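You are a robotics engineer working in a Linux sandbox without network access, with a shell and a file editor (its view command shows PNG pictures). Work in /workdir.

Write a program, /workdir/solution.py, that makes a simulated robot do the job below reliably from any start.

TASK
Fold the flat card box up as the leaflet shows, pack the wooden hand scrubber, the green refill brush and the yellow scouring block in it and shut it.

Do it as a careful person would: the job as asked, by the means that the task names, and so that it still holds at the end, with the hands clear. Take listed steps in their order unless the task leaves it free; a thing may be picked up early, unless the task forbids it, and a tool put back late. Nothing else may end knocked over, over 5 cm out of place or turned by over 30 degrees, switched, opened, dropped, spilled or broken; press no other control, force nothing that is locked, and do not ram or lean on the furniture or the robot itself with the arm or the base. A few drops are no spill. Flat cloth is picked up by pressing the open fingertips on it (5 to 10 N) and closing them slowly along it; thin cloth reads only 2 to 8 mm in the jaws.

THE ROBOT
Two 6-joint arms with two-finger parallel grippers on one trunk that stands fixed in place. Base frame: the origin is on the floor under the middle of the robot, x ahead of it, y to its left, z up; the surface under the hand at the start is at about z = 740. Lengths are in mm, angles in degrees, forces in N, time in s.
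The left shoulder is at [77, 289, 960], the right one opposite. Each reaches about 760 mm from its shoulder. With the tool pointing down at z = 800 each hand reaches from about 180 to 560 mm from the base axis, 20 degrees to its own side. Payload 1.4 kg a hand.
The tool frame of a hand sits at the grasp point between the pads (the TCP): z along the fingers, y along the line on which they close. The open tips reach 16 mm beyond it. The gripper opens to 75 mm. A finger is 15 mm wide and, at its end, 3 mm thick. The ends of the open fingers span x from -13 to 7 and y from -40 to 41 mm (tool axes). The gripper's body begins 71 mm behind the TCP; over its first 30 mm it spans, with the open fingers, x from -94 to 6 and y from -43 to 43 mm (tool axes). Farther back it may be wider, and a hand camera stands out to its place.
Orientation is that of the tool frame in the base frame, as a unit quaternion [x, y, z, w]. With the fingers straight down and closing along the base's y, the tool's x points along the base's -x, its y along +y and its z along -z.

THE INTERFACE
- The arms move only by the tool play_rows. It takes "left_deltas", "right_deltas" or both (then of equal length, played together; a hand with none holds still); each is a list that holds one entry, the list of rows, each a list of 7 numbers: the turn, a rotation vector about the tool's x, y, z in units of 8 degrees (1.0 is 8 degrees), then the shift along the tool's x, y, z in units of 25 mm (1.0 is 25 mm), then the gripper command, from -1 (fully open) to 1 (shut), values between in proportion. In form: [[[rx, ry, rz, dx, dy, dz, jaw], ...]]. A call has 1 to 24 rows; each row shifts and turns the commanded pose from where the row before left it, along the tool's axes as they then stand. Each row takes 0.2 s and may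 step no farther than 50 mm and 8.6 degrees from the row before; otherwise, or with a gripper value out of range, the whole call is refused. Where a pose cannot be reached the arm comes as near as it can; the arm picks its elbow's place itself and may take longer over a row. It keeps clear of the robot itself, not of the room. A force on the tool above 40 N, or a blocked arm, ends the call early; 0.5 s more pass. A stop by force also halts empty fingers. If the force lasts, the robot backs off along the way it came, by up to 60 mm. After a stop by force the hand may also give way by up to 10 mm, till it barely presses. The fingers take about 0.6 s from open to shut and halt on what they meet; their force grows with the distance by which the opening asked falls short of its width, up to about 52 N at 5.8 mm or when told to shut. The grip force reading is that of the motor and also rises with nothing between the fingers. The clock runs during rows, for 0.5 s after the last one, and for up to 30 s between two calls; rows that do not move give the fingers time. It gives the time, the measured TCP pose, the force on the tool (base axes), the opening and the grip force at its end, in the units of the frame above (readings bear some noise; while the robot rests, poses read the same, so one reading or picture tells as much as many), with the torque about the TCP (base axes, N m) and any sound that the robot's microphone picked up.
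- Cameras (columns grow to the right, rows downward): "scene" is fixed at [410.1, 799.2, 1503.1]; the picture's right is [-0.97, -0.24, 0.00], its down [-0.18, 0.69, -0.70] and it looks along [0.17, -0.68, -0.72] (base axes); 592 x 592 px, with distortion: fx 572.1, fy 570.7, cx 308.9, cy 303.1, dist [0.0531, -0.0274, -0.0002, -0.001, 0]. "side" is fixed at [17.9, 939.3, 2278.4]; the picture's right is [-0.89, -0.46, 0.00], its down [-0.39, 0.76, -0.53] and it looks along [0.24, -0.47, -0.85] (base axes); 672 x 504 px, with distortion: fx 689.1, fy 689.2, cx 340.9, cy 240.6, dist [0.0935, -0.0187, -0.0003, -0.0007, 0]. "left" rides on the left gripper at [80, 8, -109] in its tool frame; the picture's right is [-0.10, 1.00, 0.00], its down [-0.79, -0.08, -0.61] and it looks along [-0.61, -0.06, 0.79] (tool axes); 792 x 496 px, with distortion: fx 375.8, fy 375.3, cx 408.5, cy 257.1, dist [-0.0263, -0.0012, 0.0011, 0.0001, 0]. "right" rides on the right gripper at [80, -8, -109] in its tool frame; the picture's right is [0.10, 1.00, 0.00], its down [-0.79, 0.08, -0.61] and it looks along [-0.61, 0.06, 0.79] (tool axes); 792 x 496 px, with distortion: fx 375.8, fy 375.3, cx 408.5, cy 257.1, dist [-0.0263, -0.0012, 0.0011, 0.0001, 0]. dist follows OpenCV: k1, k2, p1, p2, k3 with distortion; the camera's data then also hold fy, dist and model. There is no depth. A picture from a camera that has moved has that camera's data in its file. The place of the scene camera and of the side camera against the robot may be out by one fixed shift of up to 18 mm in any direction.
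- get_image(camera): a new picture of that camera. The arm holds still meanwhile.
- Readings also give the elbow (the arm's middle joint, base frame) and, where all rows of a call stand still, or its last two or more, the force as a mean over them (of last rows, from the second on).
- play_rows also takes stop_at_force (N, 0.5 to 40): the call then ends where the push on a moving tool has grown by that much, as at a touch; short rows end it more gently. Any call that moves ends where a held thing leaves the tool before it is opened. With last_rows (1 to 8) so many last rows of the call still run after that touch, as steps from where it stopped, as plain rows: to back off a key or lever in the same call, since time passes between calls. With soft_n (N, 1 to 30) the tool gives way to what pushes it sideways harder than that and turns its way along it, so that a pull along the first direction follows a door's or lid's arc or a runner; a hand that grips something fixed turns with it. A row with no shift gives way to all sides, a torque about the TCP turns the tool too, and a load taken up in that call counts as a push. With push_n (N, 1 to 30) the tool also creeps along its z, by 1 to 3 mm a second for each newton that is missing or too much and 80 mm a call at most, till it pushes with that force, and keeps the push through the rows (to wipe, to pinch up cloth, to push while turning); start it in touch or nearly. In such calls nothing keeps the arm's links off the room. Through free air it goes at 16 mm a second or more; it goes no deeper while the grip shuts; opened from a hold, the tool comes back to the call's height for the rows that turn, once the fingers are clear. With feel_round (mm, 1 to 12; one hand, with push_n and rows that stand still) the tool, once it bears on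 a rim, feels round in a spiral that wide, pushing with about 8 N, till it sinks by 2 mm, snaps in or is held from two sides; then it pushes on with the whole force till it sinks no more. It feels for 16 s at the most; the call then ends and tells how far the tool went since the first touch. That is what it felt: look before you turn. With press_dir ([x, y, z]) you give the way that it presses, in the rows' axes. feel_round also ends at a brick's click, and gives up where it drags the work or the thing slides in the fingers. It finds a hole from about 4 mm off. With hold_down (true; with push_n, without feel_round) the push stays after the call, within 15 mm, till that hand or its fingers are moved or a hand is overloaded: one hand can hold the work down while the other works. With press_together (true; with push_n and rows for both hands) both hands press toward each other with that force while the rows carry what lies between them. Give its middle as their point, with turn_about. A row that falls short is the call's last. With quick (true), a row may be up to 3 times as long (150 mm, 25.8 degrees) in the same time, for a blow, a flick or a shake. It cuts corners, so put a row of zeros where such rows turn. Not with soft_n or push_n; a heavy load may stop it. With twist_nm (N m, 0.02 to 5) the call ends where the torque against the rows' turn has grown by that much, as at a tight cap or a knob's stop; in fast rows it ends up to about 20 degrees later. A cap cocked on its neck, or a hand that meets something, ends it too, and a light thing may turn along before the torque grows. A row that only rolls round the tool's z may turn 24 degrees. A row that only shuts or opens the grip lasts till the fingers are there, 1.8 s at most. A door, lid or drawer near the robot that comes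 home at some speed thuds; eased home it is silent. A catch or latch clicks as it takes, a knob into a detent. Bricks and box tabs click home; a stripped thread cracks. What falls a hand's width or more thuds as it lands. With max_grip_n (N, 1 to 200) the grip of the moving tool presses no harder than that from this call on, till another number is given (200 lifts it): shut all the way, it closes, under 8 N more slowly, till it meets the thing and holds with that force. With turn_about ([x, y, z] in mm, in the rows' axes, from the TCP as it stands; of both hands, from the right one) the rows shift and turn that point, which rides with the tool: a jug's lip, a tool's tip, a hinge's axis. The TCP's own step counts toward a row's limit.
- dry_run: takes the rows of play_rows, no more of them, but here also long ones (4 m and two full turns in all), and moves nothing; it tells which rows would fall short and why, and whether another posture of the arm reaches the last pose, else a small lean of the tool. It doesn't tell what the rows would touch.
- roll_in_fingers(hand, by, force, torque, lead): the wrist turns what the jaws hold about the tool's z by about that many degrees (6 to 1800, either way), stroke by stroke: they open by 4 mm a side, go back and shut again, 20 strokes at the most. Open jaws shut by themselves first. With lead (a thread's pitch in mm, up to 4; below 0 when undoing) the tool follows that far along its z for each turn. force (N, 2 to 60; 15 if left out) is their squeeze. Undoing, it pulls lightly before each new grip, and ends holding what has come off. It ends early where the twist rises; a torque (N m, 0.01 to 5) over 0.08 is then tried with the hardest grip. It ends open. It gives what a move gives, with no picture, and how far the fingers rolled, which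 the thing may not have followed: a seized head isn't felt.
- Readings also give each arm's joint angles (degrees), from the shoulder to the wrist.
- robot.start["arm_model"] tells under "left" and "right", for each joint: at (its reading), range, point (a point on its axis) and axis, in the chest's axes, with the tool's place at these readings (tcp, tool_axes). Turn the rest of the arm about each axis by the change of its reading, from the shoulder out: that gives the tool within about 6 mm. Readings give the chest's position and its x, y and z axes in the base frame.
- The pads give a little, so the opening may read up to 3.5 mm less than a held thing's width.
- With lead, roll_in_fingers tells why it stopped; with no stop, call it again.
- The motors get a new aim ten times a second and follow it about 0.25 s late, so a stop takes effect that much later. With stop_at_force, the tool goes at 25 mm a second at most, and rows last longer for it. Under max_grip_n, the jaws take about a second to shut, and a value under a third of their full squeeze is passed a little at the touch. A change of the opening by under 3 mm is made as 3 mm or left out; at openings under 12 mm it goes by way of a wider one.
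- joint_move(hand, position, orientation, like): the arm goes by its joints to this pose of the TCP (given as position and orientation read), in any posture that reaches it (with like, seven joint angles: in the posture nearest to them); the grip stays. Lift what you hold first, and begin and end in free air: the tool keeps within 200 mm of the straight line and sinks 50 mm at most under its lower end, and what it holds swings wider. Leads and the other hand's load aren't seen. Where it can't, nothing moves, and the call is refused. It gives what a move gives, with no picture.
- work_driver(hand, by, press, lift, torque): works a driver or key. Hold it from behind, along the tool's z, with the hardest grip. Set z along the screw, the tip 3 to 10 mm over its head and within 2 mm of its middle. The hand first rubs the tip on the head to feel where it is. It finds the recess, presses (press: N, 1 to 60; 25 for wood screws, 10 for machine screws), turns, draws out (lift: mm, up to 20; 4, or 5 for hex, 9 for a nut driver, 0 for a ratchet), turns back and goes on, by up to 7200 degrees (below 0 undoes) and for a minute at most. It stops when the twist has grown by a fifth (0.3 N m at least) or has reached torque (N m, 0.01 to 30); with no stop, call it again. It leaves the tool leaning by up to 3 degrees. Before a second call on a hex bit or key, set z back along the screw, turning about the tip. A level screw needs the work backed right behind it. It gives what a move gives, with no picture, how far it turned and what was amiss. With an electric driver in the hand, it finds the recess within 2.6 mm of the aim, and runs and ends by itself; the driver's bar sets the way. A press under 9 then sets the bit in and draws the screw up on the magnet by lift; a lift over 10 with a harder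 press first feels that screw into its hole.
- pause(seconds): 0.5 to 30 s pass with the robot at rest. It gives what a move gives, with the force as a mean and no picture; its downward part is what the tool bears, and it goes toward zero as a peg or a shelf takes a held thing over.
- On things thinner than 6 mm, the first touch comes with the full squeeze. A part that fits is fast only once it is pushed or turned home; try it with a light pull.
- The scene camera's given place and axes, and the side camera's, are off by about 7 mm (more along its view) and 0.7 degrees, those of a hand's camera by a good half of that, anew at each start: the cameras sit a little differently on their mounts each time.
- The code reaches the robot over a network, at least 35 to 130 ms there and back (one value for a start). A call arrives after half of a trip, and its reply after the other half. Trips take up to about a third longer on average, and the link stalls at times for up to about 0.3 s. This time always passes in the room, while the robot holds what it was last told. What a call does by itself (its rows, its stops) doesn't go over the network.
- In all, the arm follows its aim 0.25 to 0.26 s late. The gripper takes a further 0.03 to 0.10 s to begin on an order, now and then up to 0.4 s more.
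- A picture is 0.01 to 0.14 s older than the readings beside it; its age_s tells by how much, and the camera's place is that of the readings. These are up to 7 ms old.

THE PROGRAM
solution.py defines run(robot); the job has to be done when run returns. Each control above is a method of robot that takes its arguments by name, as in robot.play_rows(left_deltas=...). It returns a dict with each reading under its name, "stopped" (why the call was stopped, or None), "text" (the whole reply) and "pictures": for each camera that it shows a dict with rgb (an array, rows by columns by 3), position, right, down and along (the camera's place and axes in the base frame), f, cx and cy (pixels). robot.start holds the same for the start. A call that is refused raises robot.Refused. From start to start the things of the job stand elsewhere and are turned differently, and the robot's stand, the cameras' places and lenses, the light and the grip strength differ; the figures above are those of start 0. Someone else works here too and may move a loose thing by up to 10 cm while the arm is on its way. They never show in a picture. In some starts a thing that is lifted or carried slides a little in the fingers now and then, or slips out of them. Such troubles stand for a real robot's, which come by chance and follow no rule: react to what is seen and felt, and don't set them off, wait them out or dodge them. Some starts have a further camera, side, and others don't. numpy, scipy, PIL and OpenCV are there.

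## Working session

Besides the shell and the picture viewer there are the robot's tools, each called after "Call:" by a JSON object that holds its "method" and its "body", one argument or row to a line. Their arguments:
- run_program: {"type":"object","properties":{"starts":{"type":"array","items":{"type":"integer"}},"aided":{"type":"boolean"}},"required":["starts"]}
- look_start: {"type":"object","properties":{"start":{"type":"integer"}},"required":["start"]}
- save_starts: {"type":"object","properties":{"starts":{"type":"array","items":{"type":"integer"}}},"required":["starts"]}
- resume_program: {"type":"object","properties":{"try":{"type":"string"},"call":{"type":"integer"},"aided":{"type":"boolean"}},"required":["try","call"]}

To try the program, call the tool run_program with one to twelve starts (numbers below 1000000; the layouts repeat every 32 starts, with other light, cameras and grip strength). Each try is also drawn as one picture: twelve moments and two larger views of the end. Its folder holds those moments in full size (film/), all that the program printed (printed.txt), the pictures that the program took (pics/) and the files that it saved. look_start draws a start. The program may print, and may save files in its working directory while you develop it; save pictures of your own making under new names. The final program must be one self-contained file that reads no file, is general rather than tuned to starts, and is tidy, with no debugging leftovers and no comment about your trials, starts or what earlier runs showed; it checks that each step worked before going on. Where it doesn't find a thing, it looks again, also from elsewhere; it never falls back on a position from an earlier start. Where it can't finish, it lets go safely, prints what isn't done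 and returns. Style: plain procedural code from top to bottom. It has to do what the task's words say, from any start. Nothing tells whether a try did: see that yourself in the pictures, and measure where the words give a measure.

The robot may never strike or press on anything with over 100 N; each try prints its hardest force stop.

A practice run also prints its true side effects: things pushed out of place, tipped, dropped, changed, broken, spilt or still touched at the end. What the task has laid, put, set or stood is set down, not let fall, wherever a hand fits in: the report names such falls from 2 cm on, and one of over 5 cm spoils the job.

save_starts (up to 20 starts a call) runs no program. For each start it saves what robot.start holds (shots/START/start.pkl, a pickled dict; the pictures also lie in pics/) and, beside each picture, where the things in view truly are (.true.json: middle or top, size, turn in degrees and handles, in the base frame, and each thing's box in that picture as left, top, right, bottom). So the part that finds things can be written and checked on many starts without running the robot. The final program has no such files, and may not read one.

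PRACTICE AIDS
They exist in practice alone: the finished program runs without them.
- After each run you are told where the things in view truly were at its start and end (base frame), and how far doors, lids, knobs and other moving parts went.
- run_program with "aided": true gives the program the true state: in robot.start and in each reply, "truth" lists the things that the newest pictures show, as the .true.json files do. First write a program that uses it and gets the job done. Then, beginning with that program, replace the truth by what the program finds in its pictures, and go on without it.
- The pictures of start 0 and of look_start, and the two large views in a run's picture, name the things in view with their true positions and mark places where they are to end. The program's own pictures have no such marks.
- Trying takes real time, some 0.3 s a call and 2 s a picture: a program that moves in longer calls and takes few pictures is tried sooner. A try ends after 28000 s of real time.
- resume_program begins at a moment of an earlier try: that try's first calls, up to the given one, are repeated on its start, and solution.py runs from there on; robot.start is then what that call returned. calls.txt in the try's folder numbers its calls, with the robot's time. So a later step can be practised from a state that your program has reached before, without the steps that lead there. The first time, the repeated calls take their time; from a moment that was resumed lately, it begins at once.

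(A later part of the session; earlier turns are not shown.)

```bash
cd /workdir/dev; cat j_look.py k_main.py harness.py b.sh
```

```text
# ---------------------------------------------------------------- keeping track of the box

ANGLES = np.arange(0, 113, 4)
LOOKS = [(-10, 30, 0, 340), (-30, 15, 50, 400), (10, 40, -50, 400)]


def track(views, box):
    """Fits the box to the views; the creases just worked are searched over their whole range. Gives the state and
    the share of its silhouette that was found."""
    place = dict(x=12, y=12, yaw=5)
    box = fit_box(views, box, place, reaches=(20, 14, 10, 7))[0]
    for names, angles in S['unsure']:
        box.update(dict.fromkeys(names, scan_angle(views, box, names, angles)))
    loose = {name: 5 for name in sorted(S['loose']) if box[name] != 0}
    box, _, _, found = fit_box(views, box, {**place, **loose}, reaches=(10, 7, 5, 4, 4))
    if box['tip']:
        box['tip'] = box['back wall'] = (box['tip'] + box['back wall']) / 2
    return box, sum(f.sum() for f in found) / (sum(len(f) for f in found) + 1)


def look():
    """Finds the box anew with both hands' cameras, from other places if need be."""
    S['loose'].update(name for names, _ in S['unsure'] for name in names)
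    shown = [(S['box'], S['loose'] | {'base'})]
    shown += [(state(dict.fromkeys(names, angle)), names) for names, angles in S['unsure'] for angle in angles[[0, -1]]]
    points = np.vstack([apply(T, RIM[name]) for box, names in shown for name, T in panel_poses(box).items() if name in names])
    for wanted in LOOKS:
        left = viewpoint('left', points, wanted)
        right = viewpoint('right', points, wanted, arm_balls('left', left, 75))
        travel('right', right, 0)
        travel('left', left, 0)
        views = [take_view(h) for h in HANDS]
        debug_views(views, True)
        box, share = track(views, S['box'])
        if share < .7:
            box, share = max((box, share), track(views, locate_box(views, S['box'], 125, 40)), key=lambda pair: pair[1])
        debug_box('look %.2f' % share, box)
        if share > .55:
            S.update(box=box, unsure=[])
            return
    raise Setback('the box is not to be seen as it should be')


def approach(h, T, distance, gap):
    """Goes to within this distance of a pose and makes sure from there that the box is where it was."""
    travel(h, joints(h, stand_off(h, T, distance)), gap)
    view = take_view(h)
    box, _, _, (found,) = fit_box([view], S['box'], dict(x=4, y=4, yaw=2))
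    debug_views([view], None)
    debug_box('glance %s %d/%d' % (h, found.sum(), len(found)), box, False)
    if len(found) > 25 and found.mean() < .3 or norm((blank_pose(box) - blank_pose())[:3, 3]) > 12:
        raise Setback('the box has moved')
    S['box'] = box


# ---------------------------------------------------------------- the job

def withdraw():
    """Takes the load off both hands, frees the fingers and backs them off."""
    for h in sorted(HANDS, key=lambda h: 'holds' in S[h]):
        S[h].pop('holds', None)
        try:
            follow(h, joints(h, true_pose(h)[None]))
            if S[h]['gap'] == 0 and opening(h) > 1:
                set_gap(h, min(opening(h) + 20, 75))
            if clearance(h, S[h]['q'], opening(h)) < 30:
                back_off(h, 60)
        except Setback as setback:
            print(setback)


def work(names, plan, act, goal, home, done):
    """Works on these creases till done(name, tries) holds for each, looking after every stroke. Where the arms
    can't do any of them as the box lies, it is moved toward home; a crease that springs back is bent farther."""
    tries, goals = dict.fromkeys(names, 0), dict.fromkeys(names, goal)

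    def choose():
        plans = []
        for name in left:
            plans += [(*plan(h, name, goals[name]), name) for h in HANDS]
            if max(plans, key=first)[0] > GOOD:
                break
        return max(plans, key=first)

    for _ in range(len(names) + 6):
        left = [name for name in names if not done(name, tries[name])]
        if not left:
            return
        try:
            value, *how, name = choose()
            if value < GOOD:
                debug('  in place', name, round(value, 2))
                relocate(home, lambda: choose()[0], value)
                value, *how, name = choose()
            if value < POOR:
                raise Setback(f'the {name} is out of reach')
            debug('==', name, goals[name], *[a for a in how if np.size(a) < 9], round(value, 2))
            act(name, goals[name], *how)
            tries[name] += 1
            look()
            if goal > 100 and S['box'][name] > 60:
                goals[name] = min(goals[name] + 6, 168)
        except Setback as setback:
            print(setback)
            withdraw()
            look()
    raise Setback(f'the {" and the ".join(left)} could not be folded')


def reaches(angle):
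    """The test that a crease has got so far; one that springs back each time is let off a little."""
    return lambda name, tries: S['box'][name] > angle - 4 * min(max(tries - 1, 0), 3)


def pack_all():
    for _ in range(12):
        left = [name for name in ITEMS if name not in S['packed']]
        if not left:
            return
        try:
            pack_next(next((name for name in left if best_grasp(name, S[name])[0] > GOOD), left[0]))
        except Setback as setback:
            print(setback)
            withdraw()
            look()
            work(['lid'], plan_shut, lambda *_: None, 0, LID_HOME, lambda _, tries: tries)
    raise Setback(f'the {" and the ".join(left)} could not be packed')


EAR_HOME, FRONT_HOME, TIP_HOME = (405, 100, -95), (380, 100, 0), (390, 110, -35)
WING_HOME, LID_HOME = (290, 110, -100), (390, 110, -8)
STEPS = [
    ('folding the sides up', lambda: work(SIDES, plan_side, fold_side, 151, EAR_HOME, reaches(78))),
    ('folding the ears in', lambda: work(EARS, plan_ear, fold_ear, 160, EAR_HOME, reaches(72))),
    ('setting the sides upright', lambda: work(SIDES, plan_upright, set_upright, 93, EAR_HOME, lambda name, tries: tries or S['box'][name] > 83)),
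    ('rolling the front wall', lambda: work(['front wall'], plan_front, fold_front, 0, FRONT_HOME, lambda *_: S['seated'])),
    ('folding the back wall', lambda: work(['back wall'], plan_tipping, tip_tray, 0, TIP_HOME, reaches(22))),
    ('folding the wings in', lambda: work(WINGS, plan_side, fold_side, 160, WING_HOME, reaches(86))),
    ('laying the tray down', lambda: work(['base'], plan_lowering, lower_tray, 0, LID_HOME, lambda *_: not S['box']['tip'])),
    ('folding the flap in', lambda: work(['lid flap'], plan_flap, fold_flap, 0, LID_HOME, reaches(28))),
    ('packing', pack_all),
    ('shutting the lid', lambda: work(['lid'], plan_shut, shut_lid, 0, LID_HOME, reaches(82)))]


def run(robot):
    done = 0
    try:
        done = debug_resume(robot) if RESUME else start_up(robot) or checkpoint('0') or 0
        for _, step in STEPS[done:STOP]:
            step()
            done += 1
            checkpoint(str(done))
    except Setback as setback:
        print(f'{setback}. Not done:', ', '.join(name for name, _ in STEPS[done:]))
        withdraw()
    for h in HANDS:
        park(h)

import os, pickle, time, builtins
np.set_printoptions(suppress=True, linewidth=200, precision=1)
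MOCK = os.getcwd() == '/tmp/mock'; T0 = time.time(); TRUTH = {}; COUNT = [0]
def debug(*a, **k):
    if MOCK: return builtins.print(*a, **k)
    with open('log.txt', 'a') as f: builtins.print(*a, **k, file=f)
def print(*a): debug('PRINT', *a)
def debug_reply():
    r = S['reply']
    if r.get('heard') or r['stopped'] or 'out of reach' in r['text']:
        debug('  ODD', r.get('heard'), r['stopped'], [l[:150] for l in r['text'].split('\n') if 'out of reach' in l])
def take_picture(camera):
    g = S['robot'].get_image(camera=camera); listen(g)
    if TRUTH.get('t') != S['reply']['t']: TRUTH.clear()
    TRUTH.update({t['name']: t for t in g.get('truth', [])}, t=S['reply']['t'])
    return g['pictures'][camera]
def saved(): return {k: v for k, v in S.items() if k not in ('robot', 'reply')}
def checkpoint(name):
    r = S['robot'].pause(seconds=.5); read(r)
    pickle.dump(saved(), open(f'ck_{name}.pkl', 'wb')); debug('CHECKPOINT', name, r['t'], 'real %.0f' % (time.time() - T0), 'cpu %.0f' % time.process_time())
def debug_resume(robot):
    S.update(pickle.load(open('/workdir/runs/%s/ck_%d.pkl' % RESUME, 'rb'))); S['robot'] = robot
    if MOCK: robot.mock_sync(S)
    read(robot.start)
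    return RESUME[1]
SHORT = {'left side':'LS','right side':'RS','left front ear':'LF','right front ear':'RF','left back ear':'LB','right back ear':'RB','front wall':'FW','wall top':'WT','inner wall':'IW','back wall':'BW','lid':'LID','lid flap':'FL','left lid wing':'LW','right lid wing':'RW'}
def true_box(T, box):
    now = {n: T['flat card box ' + n]['now'] for n in SHORT if 'flat card box ' + n in T}
    seen = {n: T[k]['centre'] for n in PANELS for k in ['flat card box' + (' ' + n) * (n != 'base')] if k in T}
    if len(seen) < 3: return None, now
    K = PLACE + ('tip',) * bool(box['tip']); x0 = np.array([box[k] for k in K], float)
    def f(x):
        Ps = panel_poses({**box, **now, **dict(zip(K, x))})
        return np.concatenate([apply(Ps[n], [*(np.min(PANELS[n][3], 0) + np.max(PANELS[n][3], 0)) / 2, 1.5]) - c for n, c in seen.items()] + [(x - x0) * .01])
    return dict(zip(K, least_squares(f, x0, loss='soft_l1').x)), now
def debug_box(tag, box, angles=True):
    p, now = true_box(TRUTH, box)
    o = '  #%d %s at %.0f %.0f %.0f' % (COUNT[0], tag, *[box[k] for k in PLACE])
    if p: o += ' err %s' % np.array([box[k] - p[k] for k in p])
    if angles: o += ' ' + ' '.join('%s=%.0f' % (SHORT[n], box[n]) + ('(%.0f)' % now[n] if n in now and abs(now[n] - box[n]) > 2.5 else '') for n in SHORT if abs(box[n]) > .5 or abs(now.get(n, 0)) > 2.5)
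    debug(o)
def debug_views(views, worked):
    COUNT[0] += 1
    if MOCK: return
    V = [dict({k: x for k, x in v.items() if k not in ('rgb', 'light', 'warm', 'tone', 'open')}, png=cv2.imencode('.png', v['rgb'])[1]) for v in views]
    pickle.dump(dict(S={k: v for k, v in saved().items() if k != 'clutter'}, views=V, worked=worked, truth=dict(TRUTH)), open('v%03d.pkl' % COUNT[0], 'wb'))
def show(tag, h=None, tip=TIP, cam=None):
    o = '    ' + tag
    if cam and SHOWS and not MOCK:
        pic = take_picture(cam); COUNT[0] += 1
        cv2.imwrite('s%03d_%s.png' % (COUNT[0], tag.split()[0]), pic['rgb'][..., ::-1])
        p, now = true_box(TRUTH, S['box'])
        if p: o += ' err %s' % np.array([S['box'][k] - p[k] for k in p])
        o += ' ' + ' '.join('%s=%.0f' % (SHORT[n], v) for n, v in now.items() if abs(v - S['box'][n]) > 2.5)
    if h: o += ' tip %s F %s' % (apply(inv(blank_pose()) @ true_pose(h), tip).round(1), (blank_pose()[:3, :3].T @ np.array(S['reply'][h + '_wrist_force'])).round(0))
    debug(o)
#!/bin/bash
# b.sh [STOP] [RUN STEP]   (env SHOWS=0 to skip the debug pictures)
cd /workdir/dev; r=None; [ -n "$2" ] && r="('$(basename $(ls -d ../runs/$2*|head -1))', $3)"
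{ cat $(cat parts.txt) harness.py; echo "STOP, RESUME, SHOWS = ${1:-None}, $r, ${SHOWS:-1}"; [ -n "$EXTRA" ] && cat $EXTRA; } > ../solution.py; python3 -m py_compile ../solution.py; python3 -m pyflakes ../solution.py 2>/dev/null
```

```bash
cd /workdir/dev; cat e_pack.py f_shut.py
```

```text
# ---------------------------------------------------------------- packing

def item_poses(name, lies, P):
    """The grasp where the thing lies and where it is to go. The parameters: the tool's lean along the thing and
    across it, and its roll at either place, which for a thing that is not round is one of two."""
    width, _, place, yaw = ITEMS[name]
    rolls = P[..., 2:] if 'brush' in name else 180. * (np.abs(P[..., 2:]) > 90)
    height = 7 + np.abs(P[..., :1]) / 12 + width * np.abs(sind(P[..., 1:2])) / 3
    grasp = shift(height * UP) @ ry(P[..., 0]) @ rx(P[..., 1]) @ DOWN @ shift(-TIP + [0, 0, 3])
    return lies @ rz(rolls[..., 0]) @ grasp, blank_pose() @ shift([*place, CARD]) @ rz(yaw + rolls[..., 1]) @ grasp


def plan_item(h, name, lies):
    def poses(P):
        take, put = item_poses(name, lies, P)
        return np.concatenate([take, shift(35 * UP) @ take, shift(75 * UP) @ put, put], -3)

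    P, value = plan_stroke(h, poses, ITEMS[name][0] + np.array([24, 24, 0, 10]), None, (-45, -12, -180, -180),
                           (45, 12, 180, 180), lambda P: (P[:, 0] / 80)**2 + (P[:, 1] / 20)**2, ['tray'])
    return value, h, P


def shove_poses(name, goal, P):
    """The shut fingertips behind a thing, and where they have pushed it to the goal. The parameters: leans and roll."""
    lies = S[name]
    way = (goal - lies[:3, 3]) / norm(goal - lies[:3, 3])
    half = (ITEMS[name][1] @ lies[:3, :3].T @ way).max()
    behind = half + 12 + np.maximum(P[..., :2] @ way[:2], 0)[..., None] / 4
    points = np.concatenate([lies[:3, 3] - behind * way, goal - (behind - 10) * way], -2)
    return shift(points + 10 * UP) @ leaning(P) @ shift(-TIP)


def plan_shove(h, name, goal):
    P, value = plan_stroke(h, lambda P: shove_poses(name, goal, P), 0, None, (-55, -55, -180), (55, 55, 180),
                           lambda P: (norm(P[:, :2]) / 90)**2, ['tray'])
    return value, h, P


def shove(name, goal, h, P):
    start, end = shove_poses(name, goal, P[None])
    park(OTHER[h])
    travel(h, joints(h, stand_off(h, shift(25 * UP) @ start, 25)), 0)
    go(h, shift(25 * UP) @ start, exact=True)
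    go(h, start, exact=True)
    go(h, end, step=6)
    show('shoved', h, TIP, h)
    go(h, shift(35 * UP) @ between(end, start, .1))


def grips(h, name):
    return abs(opening(h) - ITEMS[name][0]) < 9


def set_down(h, name, T):
    """Lowers the held thing till it bears on something, and lets it go."""
    go(h, shift(6 * UP) @ T, step=10, exact=True)
    go(h, T, step=2, force=-2.5 * UP)
    show('set down, gap %.1f' % opening(h), h)
    if not grips(h, name) or (true_pose(h) - T)[2, 3] > 24:
        go(h, shift(60 * UP) @ T)
        raise Setback(f'the {name} could not be set down')
    go(h, true_pose(h))
    set_gap(h, ITEMS[name][0] + 14)
    go(h, shift(65 * UP) @ T)


def pack(name, _, h, P):
    """Takes a thing into the box; if the box is not ready for it, it goes back where it lay."""
    park(OTHER[h])
    travel(h, joints(h, stand_off(h, item_poses(name, S[name], P)[0], 50)), 75)
    share, lies = spot_item(take_view(h), name)
    debug('  glance at', name, round(share, 2), share and (lies - S[name])[:2, 3], share and turn_of(lies @ inv(S[name]))[2])
    if share > .8:
        turned = 0 if 'brush' in name else wrap(2 * turn_of(lies @ inv(S[name]))[2]) / 2
        moved, S[name] = norm((lies - S[name])[:3, 3]), shift((lies - S[name])[:3, 3]) @ S[name] @ rz(turned)
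        if moved > 15 or abs(turned) > 12:
            raise Setback(f'the {name} has moved')
    take, put = item_poses(name, S[name], P)
    go(h, shift(25 * UP) @ take, gap=min(ITEMS[name][0] + 28, 75), exact=True)
    go(h, take, exact=True)
    send(h, [S[h]['command']] * 10, [0], max_grip_n=15)
    show('grip %.1f' % opening(h), h)
    if not grips(h, name):
        raise Setback(f'the {name} is not between the fingers')
    try:
        go(h, shift(35 * UP) @ take)
        for T in (shift(70 * UP) @ between(take, put, .3), shift(75 * UP) @ put):
            travel(h, joints(h, T))
            if not grips(h, name):
                S[name] = shift(apply(true_pose(h), TIP) * [1, 1, 0] + TABLE * UP)
                raise Setback(f'the {name} has slipped from the fingers')
        approach(h, T, 0, None)
        put = item_poses(name, S[name], P)[1]
        go(h, shift(70 * UP) @ put, exact=True)
        set_down(h, name, put)
    except Setback:
        if grips(h, name):
            travel(h, joints(h, shift(35 * UP) @ take))
            set_down(h, name, take)
        raise
    show('packed', h, TIP, h)
    S['packed'][name] = S[name][:3, 3]


def best_grasp(name, lies):
    return max((plan_item(h, name, lies) for h in HANDS), key=first)


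def pack_next(name):
    """Packs a thing. One that no hand can take as it lies is first shoved to where a packed one lay."""
    find_item(name)
    value, h, P = best_grasp(name, S[name])
    debug('== pack', name, h, P, round(value, 2))
    x, y, _ = apply(inv(blank_pose()), S[name][:3, 3])
    if abs(x) < 90 and abs(y) < 70 and value < GOOD:
        S['packed'][name] = None
        return
    goals = [goal for goal in S['packed'].values() if goal is not None and 30 < norm(goal - S[name][:3, 3]) < 220]
    for goal in sorted(goals, key=lambda goal: norm(goal - S[name][:3, 3])) * bool(value < GOOD):
        if best_grasp(name, shift(goal - S[name][:3, 3]) @ S[name])[0] > max(value + .3, -1.2):
            shoving, *how = max((plan_shove(h, name, goal) for h in HANDS), key=first)
            debug('  shove', how, round(shoving, 2))
            if shoving > POOR:
                shove(name, goal, *how)
                S[name] = shift(goal - S[name][:3, 3]) @ S[name]
                return
    if value < POOR:
        raise Setback(f'no hand can take the {name} into the box')
    pack(name, None, h, P)


# ---------------------------------------------------------------- shutting the lid

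ASTRIDE = 56  # opening with one fingertip on the lid and one behind the back wall
SHUTTING = [{'back wall': 90, 'lid': 45}, {'lid': 62}, {'lid flap': 80}, {'lid': 64, 'lid flap': 106}, {'lid': 76},
            {'lid': 90, 'lid flap': 90}]


def astride_poses(P, k):
    """The parameters: lean along the crease, which finger, place along the crease."""
    box = stages(SHUTTING, k)
    tilt = np.degrees(np.arccos(np.clip((1 + 50 * sind(box['lid'])) / (ASTRIDE + 1.2), 0, 1)))
    tilt = np.where(np.asarray(k) < 2, np.interp(k, [0, 2], [55, 38]), tilt)
    return pusher('lid', face('lid', box, 50, P[..., 2], .5), tilt, P[..., 0], P[..., 1], -ASTRIDE / 2 - 1.2)


def tuck_poses(P, k):
    """The parameters: lean along the crease, which way round the hand is, place along the crease, tilt."""
    points = face('lid flap', stages(SHUTTING, k), 28, P[..., 2], np.interp(k, [2, 4], [1, 2.4]))
    return pusher('lid', points, P[..., 3], P[..., 0], P[..., 1], 0)


def plan_shut(h, *_):
    """This hand lowers the lid; the other one backs the front wall and then tucks the flap in."""
    k, late = np.array([0, 1, 2, 5.]), np.array([2, 3, 4, 5.])
    P, value = plan_stroke(h, lambda P: astride_poses(P, k), ASTRIDE, stages(SHUTTING, k), (-20, -1, -15), (20, 1, 15),
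                           lambda P: (P[:, 0] / 40)**2 + (P[:, 2] / 60)**2)
    if value < POOR:
        return value, h
    work = swept_balls(h, astride_poses(P, k), ASTRIDE, -8 * outward('lid') - 5 * UP)
    Q, tuck = plan_stroke(OTHER[h], lambda Q: tuck_poses(Q, late), 0, stages(SHUTTING, late), (-30, -1, -15, -50),
                          (30, 1, 15, -20), lambda Q: (((Q - [0, 0, 0, -30]) / 60)**2).sum(1), other=work)
    spot, held = plan_hold(OTHER[h], work, stages(SHUTTING, [0, 1, 1.5, 2]), (-10, -86), (10, -86), (0, -86), 0)
    return value + tuck + held / 2, h, P, Q, spot


def press_lid(h, P, finger, ks, force, most):
    for k in ks:
        force = push(h, astride_poses(P, k), plane('lid', stages(SHUTTING, k))[:, :3, 2], force, most=most, point=finger)
        debug(' [k%.1f %.1fN]' % (k[-1], force), end='')
    show('lid', h, finger, OTHER[h])


def tuck_flap(h, P, Q, finger):
    """The other hand bends the flap in and takes the lid down with it, while this one backs the box."""
    g, out, start = OTHER[h], outward('lid'), tuck_poses(Q, 2)
    travel(g, joints(g, stand_off(g, start, 50)), 0)
    go(g, backed(start, 5), exact=True)
    force, (backing, _) = 0, split_load(h, S[h]['q'], S[h]['load'], finger)
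    for k in np.linspace(2, 5, 37)[1:].reshape(-1, 3):
        slid = shift(out * (out @ (apply(true_pose(h), finger) - apply(astride_poses(P, k[0]), finger))))
        ways = -plane('lid', stages(SHUTTING, k))[:, :3, 0]
        before, force = force, push(g, slid @ tuck_poses(Q, k), ways, force, most=11)
        path = joints(h, astride_poses(P, k))
        backing = backing - (force - before) * (ways[-1] @ out) * out
        follow(h, path, load=load_for(h, path, backing, finger), tail=1)
        give = np.radians(jacobian(h, path[-1], finger)[:3] @ load_for(h, path[-1], np.eye(3), finger).T)
        backing = backing + .5 * np.linalg.solve(give, lag(h, path[-1], finger))
        show('k%.2f %.1fN back %s' % (k[-1], force, blank_pose()[:3, :3].T @ backing), g, TIP, g if k[-1] in (3, 4, 5) else None)


def shut_lid(_, __, h, P, Q, spot):
    g, out = OTHER[h], outward('lid')
    finger = TIP - [0, (ASTRIDE / 2 + 1.2) * np.sign(P[1]), 0]
    hold(g, spot, force=14)
    behind = shift(-15 * plane('lid')[:3, 2])
    approach(h, behind @ astride_poses(P, 0), 40, ASTRIDE)
    S['unsure'] = LID_UNSURE
    go(h, behind @ astride_poses(P, 0), exact=True)
    go(h, astride_poses(P, 0), step=5)
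    press_lid(h, P, finger, np.linspace(0, 2, 25)[1:].reshape(-1, 4), 1, 9)
    let_go(g)
    tuck_flap(h, P, Q, finger)
    path = joints(h, astride_poses(P, np.array([5.1, 5.2])))
    follow(h, path, load=load_for(h, path, -5 * UP - 2 * out, finger))
    go(g, shift(10 * UP - 10 * out) @ true_pose(g), step=4)
    go(g, shift(70 * UP) @ true_pose(g))
    press_lid(h, P, finger, np.linspace(5.2, 6, 9)[1:].reshape(-1, 2), 5, 12)
    back_off(h, 50)
    S['box'].update({'back wall': 89, 'lid': 91, 'lid flap': 88})
```

```bash
cd /workdir/dev; cat g_see.py h_start.py i_items.py
```

```text
# ---------------------------------------------------------------- pictures

def camera_pose(picture):
    T = shift(picture['position'])
    T[:3, :3] = Rotation.from_matrix(np.transpose([picture[axis] for axis in ('right', 'down', 'along')])).as_matrix()
    return T


def pixels(view, X, pose=None):
    """Where points appear in a view."""
    X = apply(inv(view['pose'] if pose is None else pose), X)
    x, y = np.moveaxis(np.clip(X[..., :2] / np.maximum(X[..., 2:], 1), -2, 2), -1, 0)
    k1, k2, p1, p2, k3 = view.get('dist', [0] * 5)
    r2 = np.minimum(x * x + y * y, 2)
    gain = 1 + r2 * (k1 + r2 * (k2 + r2 * k3))
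    return vec(view['f'] * (x * gain + 2 * p1 * x * y + p2 * (r2 + 2 * x * x)) + view['cx'],
               view.get('fy', view['f']) * (y * gain + 2 * p2 * x * y + p1 * (r2 + 2 * y * y)) + view['cy'])


def sample(image, at):
    return map_coordinates(image, [at[..., 1], at[..., 0]], order=1)


def make_view(picture, pose):
    """Adds the brightness, two colour measures that shade leaves alone, and where no arm is in the way."""
    red, green, blue = np.moveaxis(np.log(cv2.GaussianBlur(picture['rgb'].astype(np.float32), (0, 0), .9) + 8), -1, 0)
    view = dict(picture, pose=pose, light=green, warm=red - green, tone=green - .45 * red - .55 * blue)
    view['open'] = np.pad(np.ones(np.array(red.shape) - 6, np.float32), 3)
    for h in HANDS:
        middles, radii = arm_balls(h, S[h]['q'], opening(h))
        for X, at, r in zip(apply(inv(pose), middles), pixels(view, middles), radii):
            if X[2] > r + 30 and norm(X[:2]) < 1.6 * X[2]:
                cv2.circle(view['open'], at.astype(int).tolist(), int(view['f'] * (r + 6) / X[2]) + 2, 0, -1)
    return view


def take_picture(camera):
    reply = S['robot'].get_image(camera=camera)
    listen(reply)
    return reply['pictures'][camera]


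def take_view(h):
    picture = take_picture(h)
    return dict(make_view(picture, true_pose(h) @ S[h]['mount']), hand=h, q=S[h]['q'])


def peak(strength, offsets):
    """For each row, the place and the height of its highest hump."""
    top = strength.max(1)
    weights = np.maximum(strength - .6 * top[:, None], 0) * (np.abs(offsets - offsets[strength.argmax(1), None]) < 3)
    return weights @ offsets / (weights.sum(1) + 1e-9), top


def robust_step(J, miss, scale, sigma, prior, spread):
    """The step that best takes out these misses and the priors' misses, heedless of outliers, with its covariance."""
    step = np.zeros(len(prior))
    for widen in (3, 2, 1.4, 1, 1, 1):
        weights = 1 / (1 + ((miss - J @ step) / (scale * widen))**2)**2 / sigma**2
        covariance = inv(J.T @ (J * weights[:, None]) + np.diag(spread**-2.))
        step = covariance @ (J.T @ (weights * miss) + prior / spread**2)
    return step, covariance


# ---------------------------------------------------------------- finding the box in pictures

WIDE = (20, 14, 10, 7, 5, 4, 4)  # pixels searched for an edge, round by round


def panel_model(name):
    """The planes that bound a panel, and points with their directions along its rim."""
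    corners = np.c_[PANELS[name][3], np.zeros(len(PANELS[name][3]))]
    planes, points, ways = [(0, 0, 1, -CARD), (0, 0, -1, 0)], [], []
    for a, b in zip(corners, np.roll(corners, -1, 0)):
        way = (b - a) / norm(b - a)
        planes.append((way[1], -way[0], 0, way[0] * a[1] - way[1] * a[0]))
        for X in a + np.arange(4, norm(b - a) - 3, 7)[:, None] * way:
            on_tab = X[1] < -187 and 33 < abs(X[0]) < 74
            if not on_tab:
                points.append(X)
                ways.append(way)
    return np.array(planes, float), np.array(points), np.array(ways)


MODELS = {name: panel_model(name) for name in PANELS}


def cast(eye, targets, poses):
    """How far along the way from the eye to each target the box is met (1 at the target), and its normal there."""
    depth, normals = np.full(len(targets), np.inf), np.zeros((len(targets), 3))
    for name, T in poses.items():
        planes = MODELS[name][0] @ inv(T)
        rate = (targets - eye) @ planes[:, :3].T + 1e-9
        t = -(planes[:, :3] @ eye + planes[:, 3]) / rate
        enter = np.where(rate < 0, t, 0)
        near = enter.max(1)
        met = (near < np.where(rate > 0, t, np.inf).min(1)) & (near < depth)
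        depth[met], normals[met] = near[met], planes[enter[met].argmax(1), :3]
    return depth, normals


def box_edges(view, box, names=PANELS):
    """Points of the box's edges that a view should show: their panel, place on the blank, place in the room, the way
    across the edge (outward on the silhouette), and whether they are on the silhouette."""
    poses, eye = panel_poses(box), view['pose'][:3, 3]
    rims = [(name, z) for name in names for z in (0, CARD / 2, CARD)]
    panel = np.concatenate([[list(PANELS).index(name)] * len(MODELS[name][1]) for name, _ in rims])
    flat = np.vstack([MODELS[name][1] + z * UP for name, z in rims])
    X = np.vstack([apply(poses[name], MODELS[name][1] + z * UP) for name, z in rims])
    across = np.cross(X - eye, np.vstack([MODELS[name][2] @ poses[name][:3, :3].T for name, _ in rims]))
    steep = norm(across) / norm(X - eye) > .25
    across /= norm(across)[:, None]
    shown = steep & (sample(view['open'], pixels(view, X)) > .99)
    panel, flat, X, across = panel[shown], flat[shown], X[shown], across[shown]
    depth, normals = cast(eye, (X + np.multiply.outer([-4, -.4, .4, 4], across)).reshape(-1, 3), poses)
    met, normals = np.isfinite(depth).reshape(4, -1), normals.reshape(4, -1, 3)
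    behind = (np.minimum(depth, 9).reshape(4, -1) - 1) * norm(X - eye)
    middle = flat[:, 2] == CARD / 2
    on_table = eye[0] + (X[:, 0] - eye[0]) * (eye[2] - TABLE) / np.maximum(eye[2] - X[:, 2], 1) > S['edge'] + 5
    outer = ~middle & on_table & (met[0] == met[1]) & (met[2] == met[3]) & (met[1] != met[2])
    inner = middle & met.all(0) & (np.abs(behind[1:3].min(0)) < 5) & ((normals[0] * normals[3]).sum(1) < .8)
    across[met[3]] *= -1
    return [part[outer | inner] for part in (panel, flat, X, across, outer)]


def edge_profiles(view, X, across, outer, reach):
    """The edges' pixels and normals, offsets along these, and how strong an edge there is at each (1 is plain)."""
    at = pixels(view, X)
    normal = pixels(view, X + across) - at
    normal /= norm(normal)[:, None]
    offsets = np.arange(-reach - 2, reach + 2.1, .5)
    grid = at[:, None] + offsets[:, None] * normal[:, None] + np.multiply.outer([-2, 0, 2], normal[:, None, ::-1] * [1, -1])
    tone, light, free = (sample(view[key], grid).mean(0) for key in ('tone', 'light', 'open'))
    strength = np.where(outer[:, None], (tone[:, :-8] - tone[:, 8:]) / .06, np.abs(light[:, :-8] - light[:, 8:]) / .2)
    return at, normal, offsets[4:-4], strength * (np.minimum(free[:, :-8], free[:, 8:]) > .99)


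def fit_box(views, box, spreads, camera_spread=(1.5, .3), reaches=(14, 10, 7, 5, 4, 4)):
    """Adjusts the named values of the box's state, each within its spread, and the cameras' poses to the pictures.
    Gives the state, the cameras' poses, the covariance and, for each view, which silhouette points were found."""
    keys, prior = list(spreads), np.array([box[key] for key in spreads], float)
    n, about = len(keys), np.array([0, 0, 150.])
    spread = np.r_[list(spreads.values()), np.tile(np.repeat(camera_spread, 3), len(views))]
    x = np.zeros(len(spread))
    for reach in reaches:
        varied = {**box, **dict(zip(keys, (prior + x[:n] + np.eye(n + 1, n, -1) * .1).T))}
        poses = np.stack([np.broadcast_to(T, (n + 1, 4, 4)) for T in panel_poses(varied).values()], 1)
        rows, found = [], []
        for i, view in enumerate(views):
            own = slice(n + 6 * i, n + 6 * i + 6)
            cameras = [view['pose'] @ nudge(x[own] + step, about) for step in np.eye(7, 6, -1) * .1]
            view = dict(view, pose=cameras[0])
            panel, flat, X, across, outer = box_edges(view, {**box, **dict(zip(keys, prior + x[:n]))})
            at, normal, offsets, strength = edge_profiles(view, X, across, outer, reach)
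            miss, top = peak(strength * (1 - .3 * (offsets / reach)**2), offsets)
            J = np.zeros((len(X), len(x)))
            moved = np.einsum('knij,nj->kni', poses[1:, panel, :3], np.c_[flat, np.ones(len(X))])
            J[:, :n] = ((pixels(view, moved) - at) * normal).sum(-1).T * 10
            J[:, own] = ((pixels(view, X, np.array(cameras[1:])) - at) * normal).sum(-1).T * 10
            rows.append((J[top > .5], miss[top > .5], np.where(outer, 1, 2.5)[top > .5]))
            found.append(((top > .5) & (np.abs(miss) < 2))[outer])
        J, miss, loose = join(*rows)
        step, covariance = robust_step(J, miss, max(reach / 3, 1.5) * np.sqrt(loose), 1.5 * loose, -x, spread)
        x += step
    cameras = [view['pose'] @ nudge(x[n + 6 * i:n + 6 * i + 6], about) for i, view in enumerate(views)]
    return {**box, **dict(zip(keys, prior + x[:n]))}, cameras, covariance, found


def scan_angle(views, box, names, angles):
    """The angle, the same for these creases, at which their panels' edges stand out best."""
    moving = [name for name, (parent, *_) in PANELS.items() if name in names or parent in names or 'tip' in names]
    scores = np.zeros(len(angles))
    for i, angle in enumerate(angles):
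        for view in views:
            _, _, X, across, outer = box_edges(view, {**box, **dict.fromkeys(names, angle)}, moving)
            scores[i] += (np.minimum(edge_profiles(view, X, across, outer, 3)[3].max(1, initial=0), 1.2) - .45).sum()
    return angles[scores.argmax()]


def locate_box(views, box, shifts, turns):
    """The state, of those shifted and turned by so much, whose silhouette parts card from table best."""
    probes = []
    for view in views:
        eye, poses = view['pose'][:3, 3], panel_poses(box)
        X = apply(blank_pose(box), np.mgrid[-210:211:15, -250:381:15, 3:4].reshape(3, -1).T)
        met = np.isfinite(cast(eye, X, poses)[0]).reshape(29, -1).astype(np.uint8)
        band = cv2.morphologyEx(met, cv2.MORPH_GRADIENT, np.ones((5, 5))).ravel() > 0
        probes.append((apply(inv(blank_pose(box)), X[band]), met.ravel()[band] * 2. - 1))

    def score(P):
        total = 0
        for view, (X, sign) in zip(views, probes):
            at = pixels(view, apply(blank_pose(dict(zip(PLACE, P.T))), X))
            tone, free = sample(view['tone'], at), sample(view['open'], at) * (sample(view['light'], at) > 3.7)
            level = (tone * free).sum(1, keepdims=True) / (free.sum(1, keepdims=True) + 1)
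            total = total + (np.clip(tone - level, -.04, .04) * free) @ sign
        return total

    steps = np.arange(-shifts, shifts + 1, 25)
    grid = vec(*np.meshgrid(steps, steps, np.arange(-turns, turns + 1, 10))).reshape(-1, 3) + [box['x'], box['y'], box['yaw']]
    scores = np.concatenate([score(part) for part in np.array_split(grid, len(grid) // 500 + 1)])
    best, _ = max((search(score, P - [25, 25, 10], P + [25, 25, 10]) for P in grid[np.argsort(-scores)[:3]]), key=lambda r: r[1])
    return {**box, 'x': best[0], 'y': best[1], 'yaw': wrap(best[2])}


# ---------------------------------------------------------------- learning the hands' errors and the room

FINGER_OUTLINE = np.array([(10.43, 65.19, -67.67), (8.59, 44.35, -12.76), (8.06, 39.81, 15.39), (6.82, 37.48, 15.48),
                           (-4.24, 37.41, 15.2), (-38.49, 37.6, -28.85)])  # open jaws, tool frame
FINGER_SPANS = [(.35, .9, 8), (.1, .92, 8), (.35, .65, 2), (.2, .8, 4), (.05, .6, 8)]
CAL_SPREAD = np.array([.6, .6, .6, 3, 2, 3, 12, 12, 8, 1.5, 1.5, 1.5])
CAL_VIEWS = [  # point of the blank; the camera's lean ahead, lean to its own side, roll and distance
    ((0, 60), (-10, 30, 0, 330)), ((-40, -40), (10, 5, -60, 220)), ((40, 120), (-35, 15, 50, 220)),
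    ((0, 60), (0, 55, 40, 380)), ((0, 140), (20, 35, -20, 230)), ((40, -30), (-25, -15, 10, 220)),
    ((0, 40), (-35, 40, -50, 270))]


def fit_mount(view, mount):
    """The camera's pose in the tool frame, from the open fingers' outline, and the share of that which was found."""
    ways = np.repeat(np.diff(FINGER_OUTLINE, axis=0), [n for *_, n in FINGER_SPANS], 0)
    X = np.vstack([np.linspace(a + (b - a) * t0, a + (b - a) * t1, n)
                   for a, b, (t0, t1, n) in zip(FINGER_OUTLINE, FINGER_OUTLINE[1:], FINGER_SPANS)])
    sign = np.repeat([1, -1], len(X))
    X, ways = np.vstack([X, X * [1, -1, 1]]), np.vstack([ways, ways * [1, -1, 1]])
    grey, x = cv2.GaussianBlur(view['rgb'].mean(2), (0, 0), .7), np.zeros(6)
    for reach in (30, 15, 8, 5, 3, 3):
        poses = np.array([nudge(x + step, mount[:3, 3]) @ mount for step in np.eye(7, 6, -1) * .1])
        at, *moved = pixels(view, X, poses)
        normal = (pixels(view, X + ways / 100, poses[0]) - at)[:, ::-1] * [-1, 1]
        normal *= (sign / norm(normal))[:, None]
        offsets = np.arange(-reach - 1.5, reach + 1.6, .25)
        level = sample(grey, at[:, None] + offsets[:, None] * normal[:, None])
        inside, outside = level[:, :-12], level[:, 12:]
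        miss, top = peak((outside - inside) * (inside < np.maximum(60, .6 * outside)), offsets[6:-6])
        J = ((np.array(moved) - at) * normal).sum(-1).T * 10
        x += robust_step(J[top > 18], miss[top > 18], max(reach / 3, 1), .5, -x, np.repeat([10, .5], 3))[0]
    return np.mean((top > 18) & (np.abs(miss) < .7)), nudge(x, mount[:3, 3]) @ mount


def find_blank(views):
    """The flat blank's state, wherever it lies, and the number of its outline's points that were found."""
    def found(box):
        return sum(fit_box([view], locate_box([view], box, 50, 10), {}, (15, 3), WIDE)[3][0].sum() for view in views)

    flat = dict.fromkeys(['tip', *list(PANELS)[1:]], 0.)
    boxes = [locate_box(views, dict(flat, x=430, y=100, yaw=yaw), 275, 40) for yaw in (0, 90, 180, -90)]
    return max(((box, found(box)) for box in boxes), key=lambda pair: pair[1])


def viewpoint(h, points, wanted, other=None):
    """Joint angles that show the camera these points, as near as can be to the wanted leans, roll and distance."""
    points = np.reshape(points, (-1, 3))
    wanted = np.r_[np.multiply(wanted, [1, SIDE[h], SIDE[h], 1]), 20]

    def poses(P):
        return shift(points.mean(0)) @ leaning(P) @ shift(vec(0, 0, -P[..., 3])) @ ry(P[..., 4]) @ shift(-S[h]['mount'][:3, 3])

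    def score(P):
        q, X = joints(h, poses(P)), apply(inv(poses(P) @ S[h]['mount']), points)
        across, down = np.abs(X[..., 0] / X[..., 2]), X[..., 1] / X[..., 2]
        beside_fingers = across - .1 - .7 * down
        shown = np.clip(np.min([.98 - across, down + .64, .28 - down, beside_fingers], 0) / .05, -1, 1).mean(1)
        return (3 * merit(q, clearance(h, q, 75, other=other), 50) + 10 * shown
                - (((P - wanted) / (30, 30, 60, 80, 10))**2).sum(1))

    return joints(h, poses(search(score, wanted - [45, 45, 130, 20, 12], wanted + [45, 45, 130, 150, 12])[0]))


def fit_arms(sightings):
    """Fits both arms' errors and the blank's place to sightings of hand, joints, camera pose over the blank and its
    covariance. Gives the sightings' misses in standard deviations."""
    noise, about = np.diag(np.repeat([1.2, .35], 3)**2), shift([0, 0, 150])

    def misses(x):
        B, cal, rows = blank_pose(dict(zip(PLACE, x[24:]))), dict(left=x[:12], right=x[12:24]), []
        for h, q, camera, covariance in sightings:
            D = inv(B @ camera @ about) @ true_pose(h, q, cal[h]) @ S[h]['mount'] @ about
            rows.append(np.linalg.solve(np.linalg.cholesky(covariance + noise), np.r_[D[:3, 3], turn_of(D)]))
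        return np.array(rows)

    x = np.r_[S['left']['cal'], S['right']['cal'], [S['box'][key] for key in PLACE]]
    x = least_squares(lambda x: np.r_[misses(x).ravel(), x[:24] / np.tile(CAL_SPREAD, 2)], x, loss='soft_l1').x
    S['left']['cal'], S['right']['cal'] = x[:12], x[12:24]
    S['box'].update(zip(PLACE, x[24:]))
    return np.abs(misses(x)).max(1)


def calibrate():
    """Looks at the flat blank from many postures. Gives the views, or None if they disagree."""
    sightings, views, best = [], [], {h: 0 for h in HANDS}
    for h, series in (('left', CAL_VIEWS[:3]), ('right', CAL_VIEWS), ('left', CAL_VIEWS[3:])):
        park(OTHER[h])
        for point, wanted in series:
            travel(h, viewpoint(h, apply(blank_pose(), [*point, 0]), wanted), 75)
            view = take_view(h)
            share, mount = fit_mount(view, inv(read_pose(h)) @ camera_pose(view))
            if share > best[h]:
                best[h], S[h]['mount'] = share, mount
            fits = [fit_box([view], box, {}, (15, 3), WIDE) for box in (S['box'], locate_box([view], S['box'], 100, 30))]
            box, (camera,), covariance, (found,) = max(fits, key=lambda fit: fit[3][0].sum())
            debug('  cal view', h, found.sum(), len(found), np.sqrt(np.diag(covariance)), 'mount', round(share, 2))
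            if found.sum() > max(40, .6 * len(found)):
                sightings.append((h, view['q'], inv(blank_pose(box)) @ camera, covariance))
                views.append(view)
                misses = fit_arms(sightings)
    enough = all(sum(view['hand'] == h for view in views) >= 4 for h in HANDS)
    debug('cal', S['left']['cal'], S['right']['cal'], len(views), misses)
    if enough and (misses > 4).sum() < 3:
        return [dict(view, pose=blank_pose() @ camera) for view, (_, _, camera, _), miss in zip(views, sightings, misses) if miss < 4]


def footprint(box, names=PANELS):
    """The cells of the grid over which these panels are."""
    cells = np.zeros(GRID.shape[:2], np.uint8)
    for name, T in panel_poses(box).items():
        if name in names:
            corners = apply(T, [(*corner, 0) for corner in PANELS[name][3]])
            cv2.fillConvexPoly(cells, cell_of(corners)[:, ::-1].round().astype(np.int32), 1)
    return cells > 0


def survey(views):
    """Maps the table's near edge and how far each place is from anything but bare table."""
    blank = footprint(S['box'])
    near = distance_transform_edt(~blank) * 5
    bare = np.zeros(blank.shape, bool)
    for view in views:
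        at = pixels(view, GRID)
        warm = sample(view['warm'], at)
        shown = (sample(view['open'], at) > .99) & (sample(view['light'], at) > 3.5) & (norm(GRID - view['pose'][:3, 3]) < 2.7 * (view['pose'][2, 3] - TABLE))
        ring = shown & (near > 15) & (near < 70)
        if ring.sum() > 100:
            bare |= shown & (np.abs(warm - np.percentile(warm[ring], 70) + .02) < .11)
    bare = binary_opening(binary_closing(bare | blank, iterations=1), iterations=3)
    wood = (bare & (near > 20)).sum(1) * 5
    S['edge'] = GRID[np.argmax(wood > 200), 0, 0]
    bare |= GRID[..., 0] < S['edge'] + 25
    low = np.min([norm(GRID - S[name][:3, 3]) for name in ITEMS], 0) < 140
    S['clutter'] = [(26, distance_transform_edt(bare) * 5), (60, distance_transform_edt(bare | low) * 5)]


def start_up(robot):
    S.update(robot=robot, clicks=0, clutter=[], edge=0, loose=set(), unsure=[], seated=False, packed={})
    for h in HANDS:
        S[h] = dict(cal=np.zeros(12), load=np.zeros(6), gap=75)
    read(robot.start)
    pictures = robot.start['pictures']
    for h in HANDS:
        S[h].update(command=S[h]['q'], mount=inv(read_pose(h)) @ camera_pose(pictures[h]))
    views = [make_view(pictures[camera], camera_pose(pictures[camera])) for camera in ('scene', 'left')]
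    for _ in range(3):
        S['box'], found = find_blank(views)
        debug('blank', found, [round(S['box'][key]) for key in PLACE])
        views = found > 120 and calibrate()
        if views:
            break
        for h in HANDS:
            travel(h, viewpoint(h, (430, 100 * SIDE[h], TABLE), (-10, 25, 0, 380), other_arm(h)))
        scene = take_picture('scene')
        views = [make_view(scene, camera_pose(scene)), take_view('left'), take_view('right')]
    else:
        raise Setback('the flat box was not found')
    new = []
    for name in ITEMS:
        new += find_item(name, new)
    scene = take_picture('scene')
    survey(views + new + [make_view(scene, camera_pose(scene))])


# ---------------------------------------------------------------- finding the things to pack

def prism(length, width, bottom, top):
    """The corners of a block, or points round a disc where length and width are the same."""
    a = np.arange(0, 360, 20)
    plan = vec(cosd(a), sind(a)) if length == width else np.array([(1, 1), (1, -1), (-1, -1), (-1, 1)])
    return np.vstack([np.c_[plan * [length / 2, width / 2], np.full(len(plan), z)] for z in (bottom, top)])


ITEMS = {  # width, the part that stands out in a picture, place and turn in the box
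    'yellow scouring block': (45, prism(75, 45, 0, 20), (-41, 4), 90),
    'green refill brush': (49, prism(48, 48, 0, 20), (26, 33), 0),
    'wooden hand scrubber': (32, prism(70, 24, 14, 20), (35, -20), 0)}


def patches(view, name, floor):
    """The pixels and the middle of each patch of about a thing's size that is dark like the scrubber's bristles,
    or yellow-green like the other two things."""
    shown = view['open'] > .99
    if 'scrubber' in name:
        light = np.where(shown, view['light'], np.median(view['light'][shown]))
        contrast = (cv2.medianBlur((light * 45).astype(np.uint8), 151) / 45 - light) / .4
    else:
        contrast = (view['tone'] - np.median(view['tone'][shown])) / .15
    places = GRID[(norm(GRID - [430, 0, TABLE]) < 470) & (GRID[..., 0] < 760)]
    at = pixels(view, places + (floor - TABLE + 12) * UP)
    for level in (.65, 1, 1.4):
        marks = binary_opening(binary_fill_holes((contrast > level) & shown), iterations=2)
        labels = cv2.connectedComponents(marks.astype(np.uint8))[1]
        on_table = map_coordinates(labels, [at[..., 1], at[..., 0]], order=0)
        areas = np.bincount(on_table) * 25 / np.ptp(ITEMS[name][1][:, :2], axis=0).prod()
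        for label in np.flatnonzero((areas > .45) & (areas < 2.4)):
            yield *np.nonzero(labels == label), places[on_table == label, :2].mean(0)


def spot_item(view, name, floor=TABLE + 4):
    """How well the best patch of a view has the thing's shape, and the thing's pose there."""
    corners, best = ITEMS[name][1], (0, None)
    for rows, columns, (x, y) in patches(view, name, floor):
        origin = np.array([columns.min(), rows.min()]) - 30
        patch = np.zeros((np.ptp(rows) + 60, np.ptp(columns) + 60), np.uint8)
        patch[rows - origin[1], columns - origin[0]] = 1

        def poses(P):
            return shift(vec(P[..., 0], P[..., 1], floor)) @ rz(P[..., 2])

        def overlap(outline):
            hull = cv2.convexHull(((outline - origin) * 16).astype(np.int32))
            drawn = cv2.fillConvexPoly(0 * patch, hull, 1, shift=4)
            return np.count_nonzero(drawn & patch) / np.count_nonzero(drawn | patch)

        P, share = search(lambda P: np.array([overlap(outline) for outline in pixels(view, apply(poses(P), corners))]),
                          (x - 8, y - 8, -100), (x + 8, y + 8, 100))
        whole = sample(view['open'], pixels(view, apply(poses(P), corners * 1.1))).min() > .99
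        best = max(best, (share if whole else min(share, .75), poses(P)), key=first)
    return best


def find_item(name, views=()):
    """Finds a thing in these views, or else in new ones: of whatever looked like it, and of more and more of the
    table. Gives the new views."""
    places = [(S[name][:3, 3], (-15, 10, 0, 290))] if name in S else []
    places += [((440, -170, TABLE), (-15, 10, roll, 440)) for roll in (0, 70)]
    places += [((x, y, TABLE), (-15, 15, roll, 400)) for x, y, roll in ((580, -150, 0), (300, -200, -50), (430, 150, 0))]
    new, seen = [], []
    while True:
        share, pose = max((spot_item(view, name) for view in new[-1:] or views), key=first, default=(0, None))
        debug('spot', name, round(share, 2), share and pose[:2, 3])
        if share > .8:
            S[name] = pose
            return new
        if share > .45 and len(seen) < 4 and all(norm(pose[:3, 3] - place) > 30 for place in seen):
            seen.append(pose[:3, 3])
            places.insert(0, (seen[-1], (-15, 10, 0, 330)))
        if not places:
            raise Setback(f'the {name} was not found')
        travel('right', viewpoint('right', *places.pop(0), other_arm('right')), 0)
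        new.append(take_view('right'))
```

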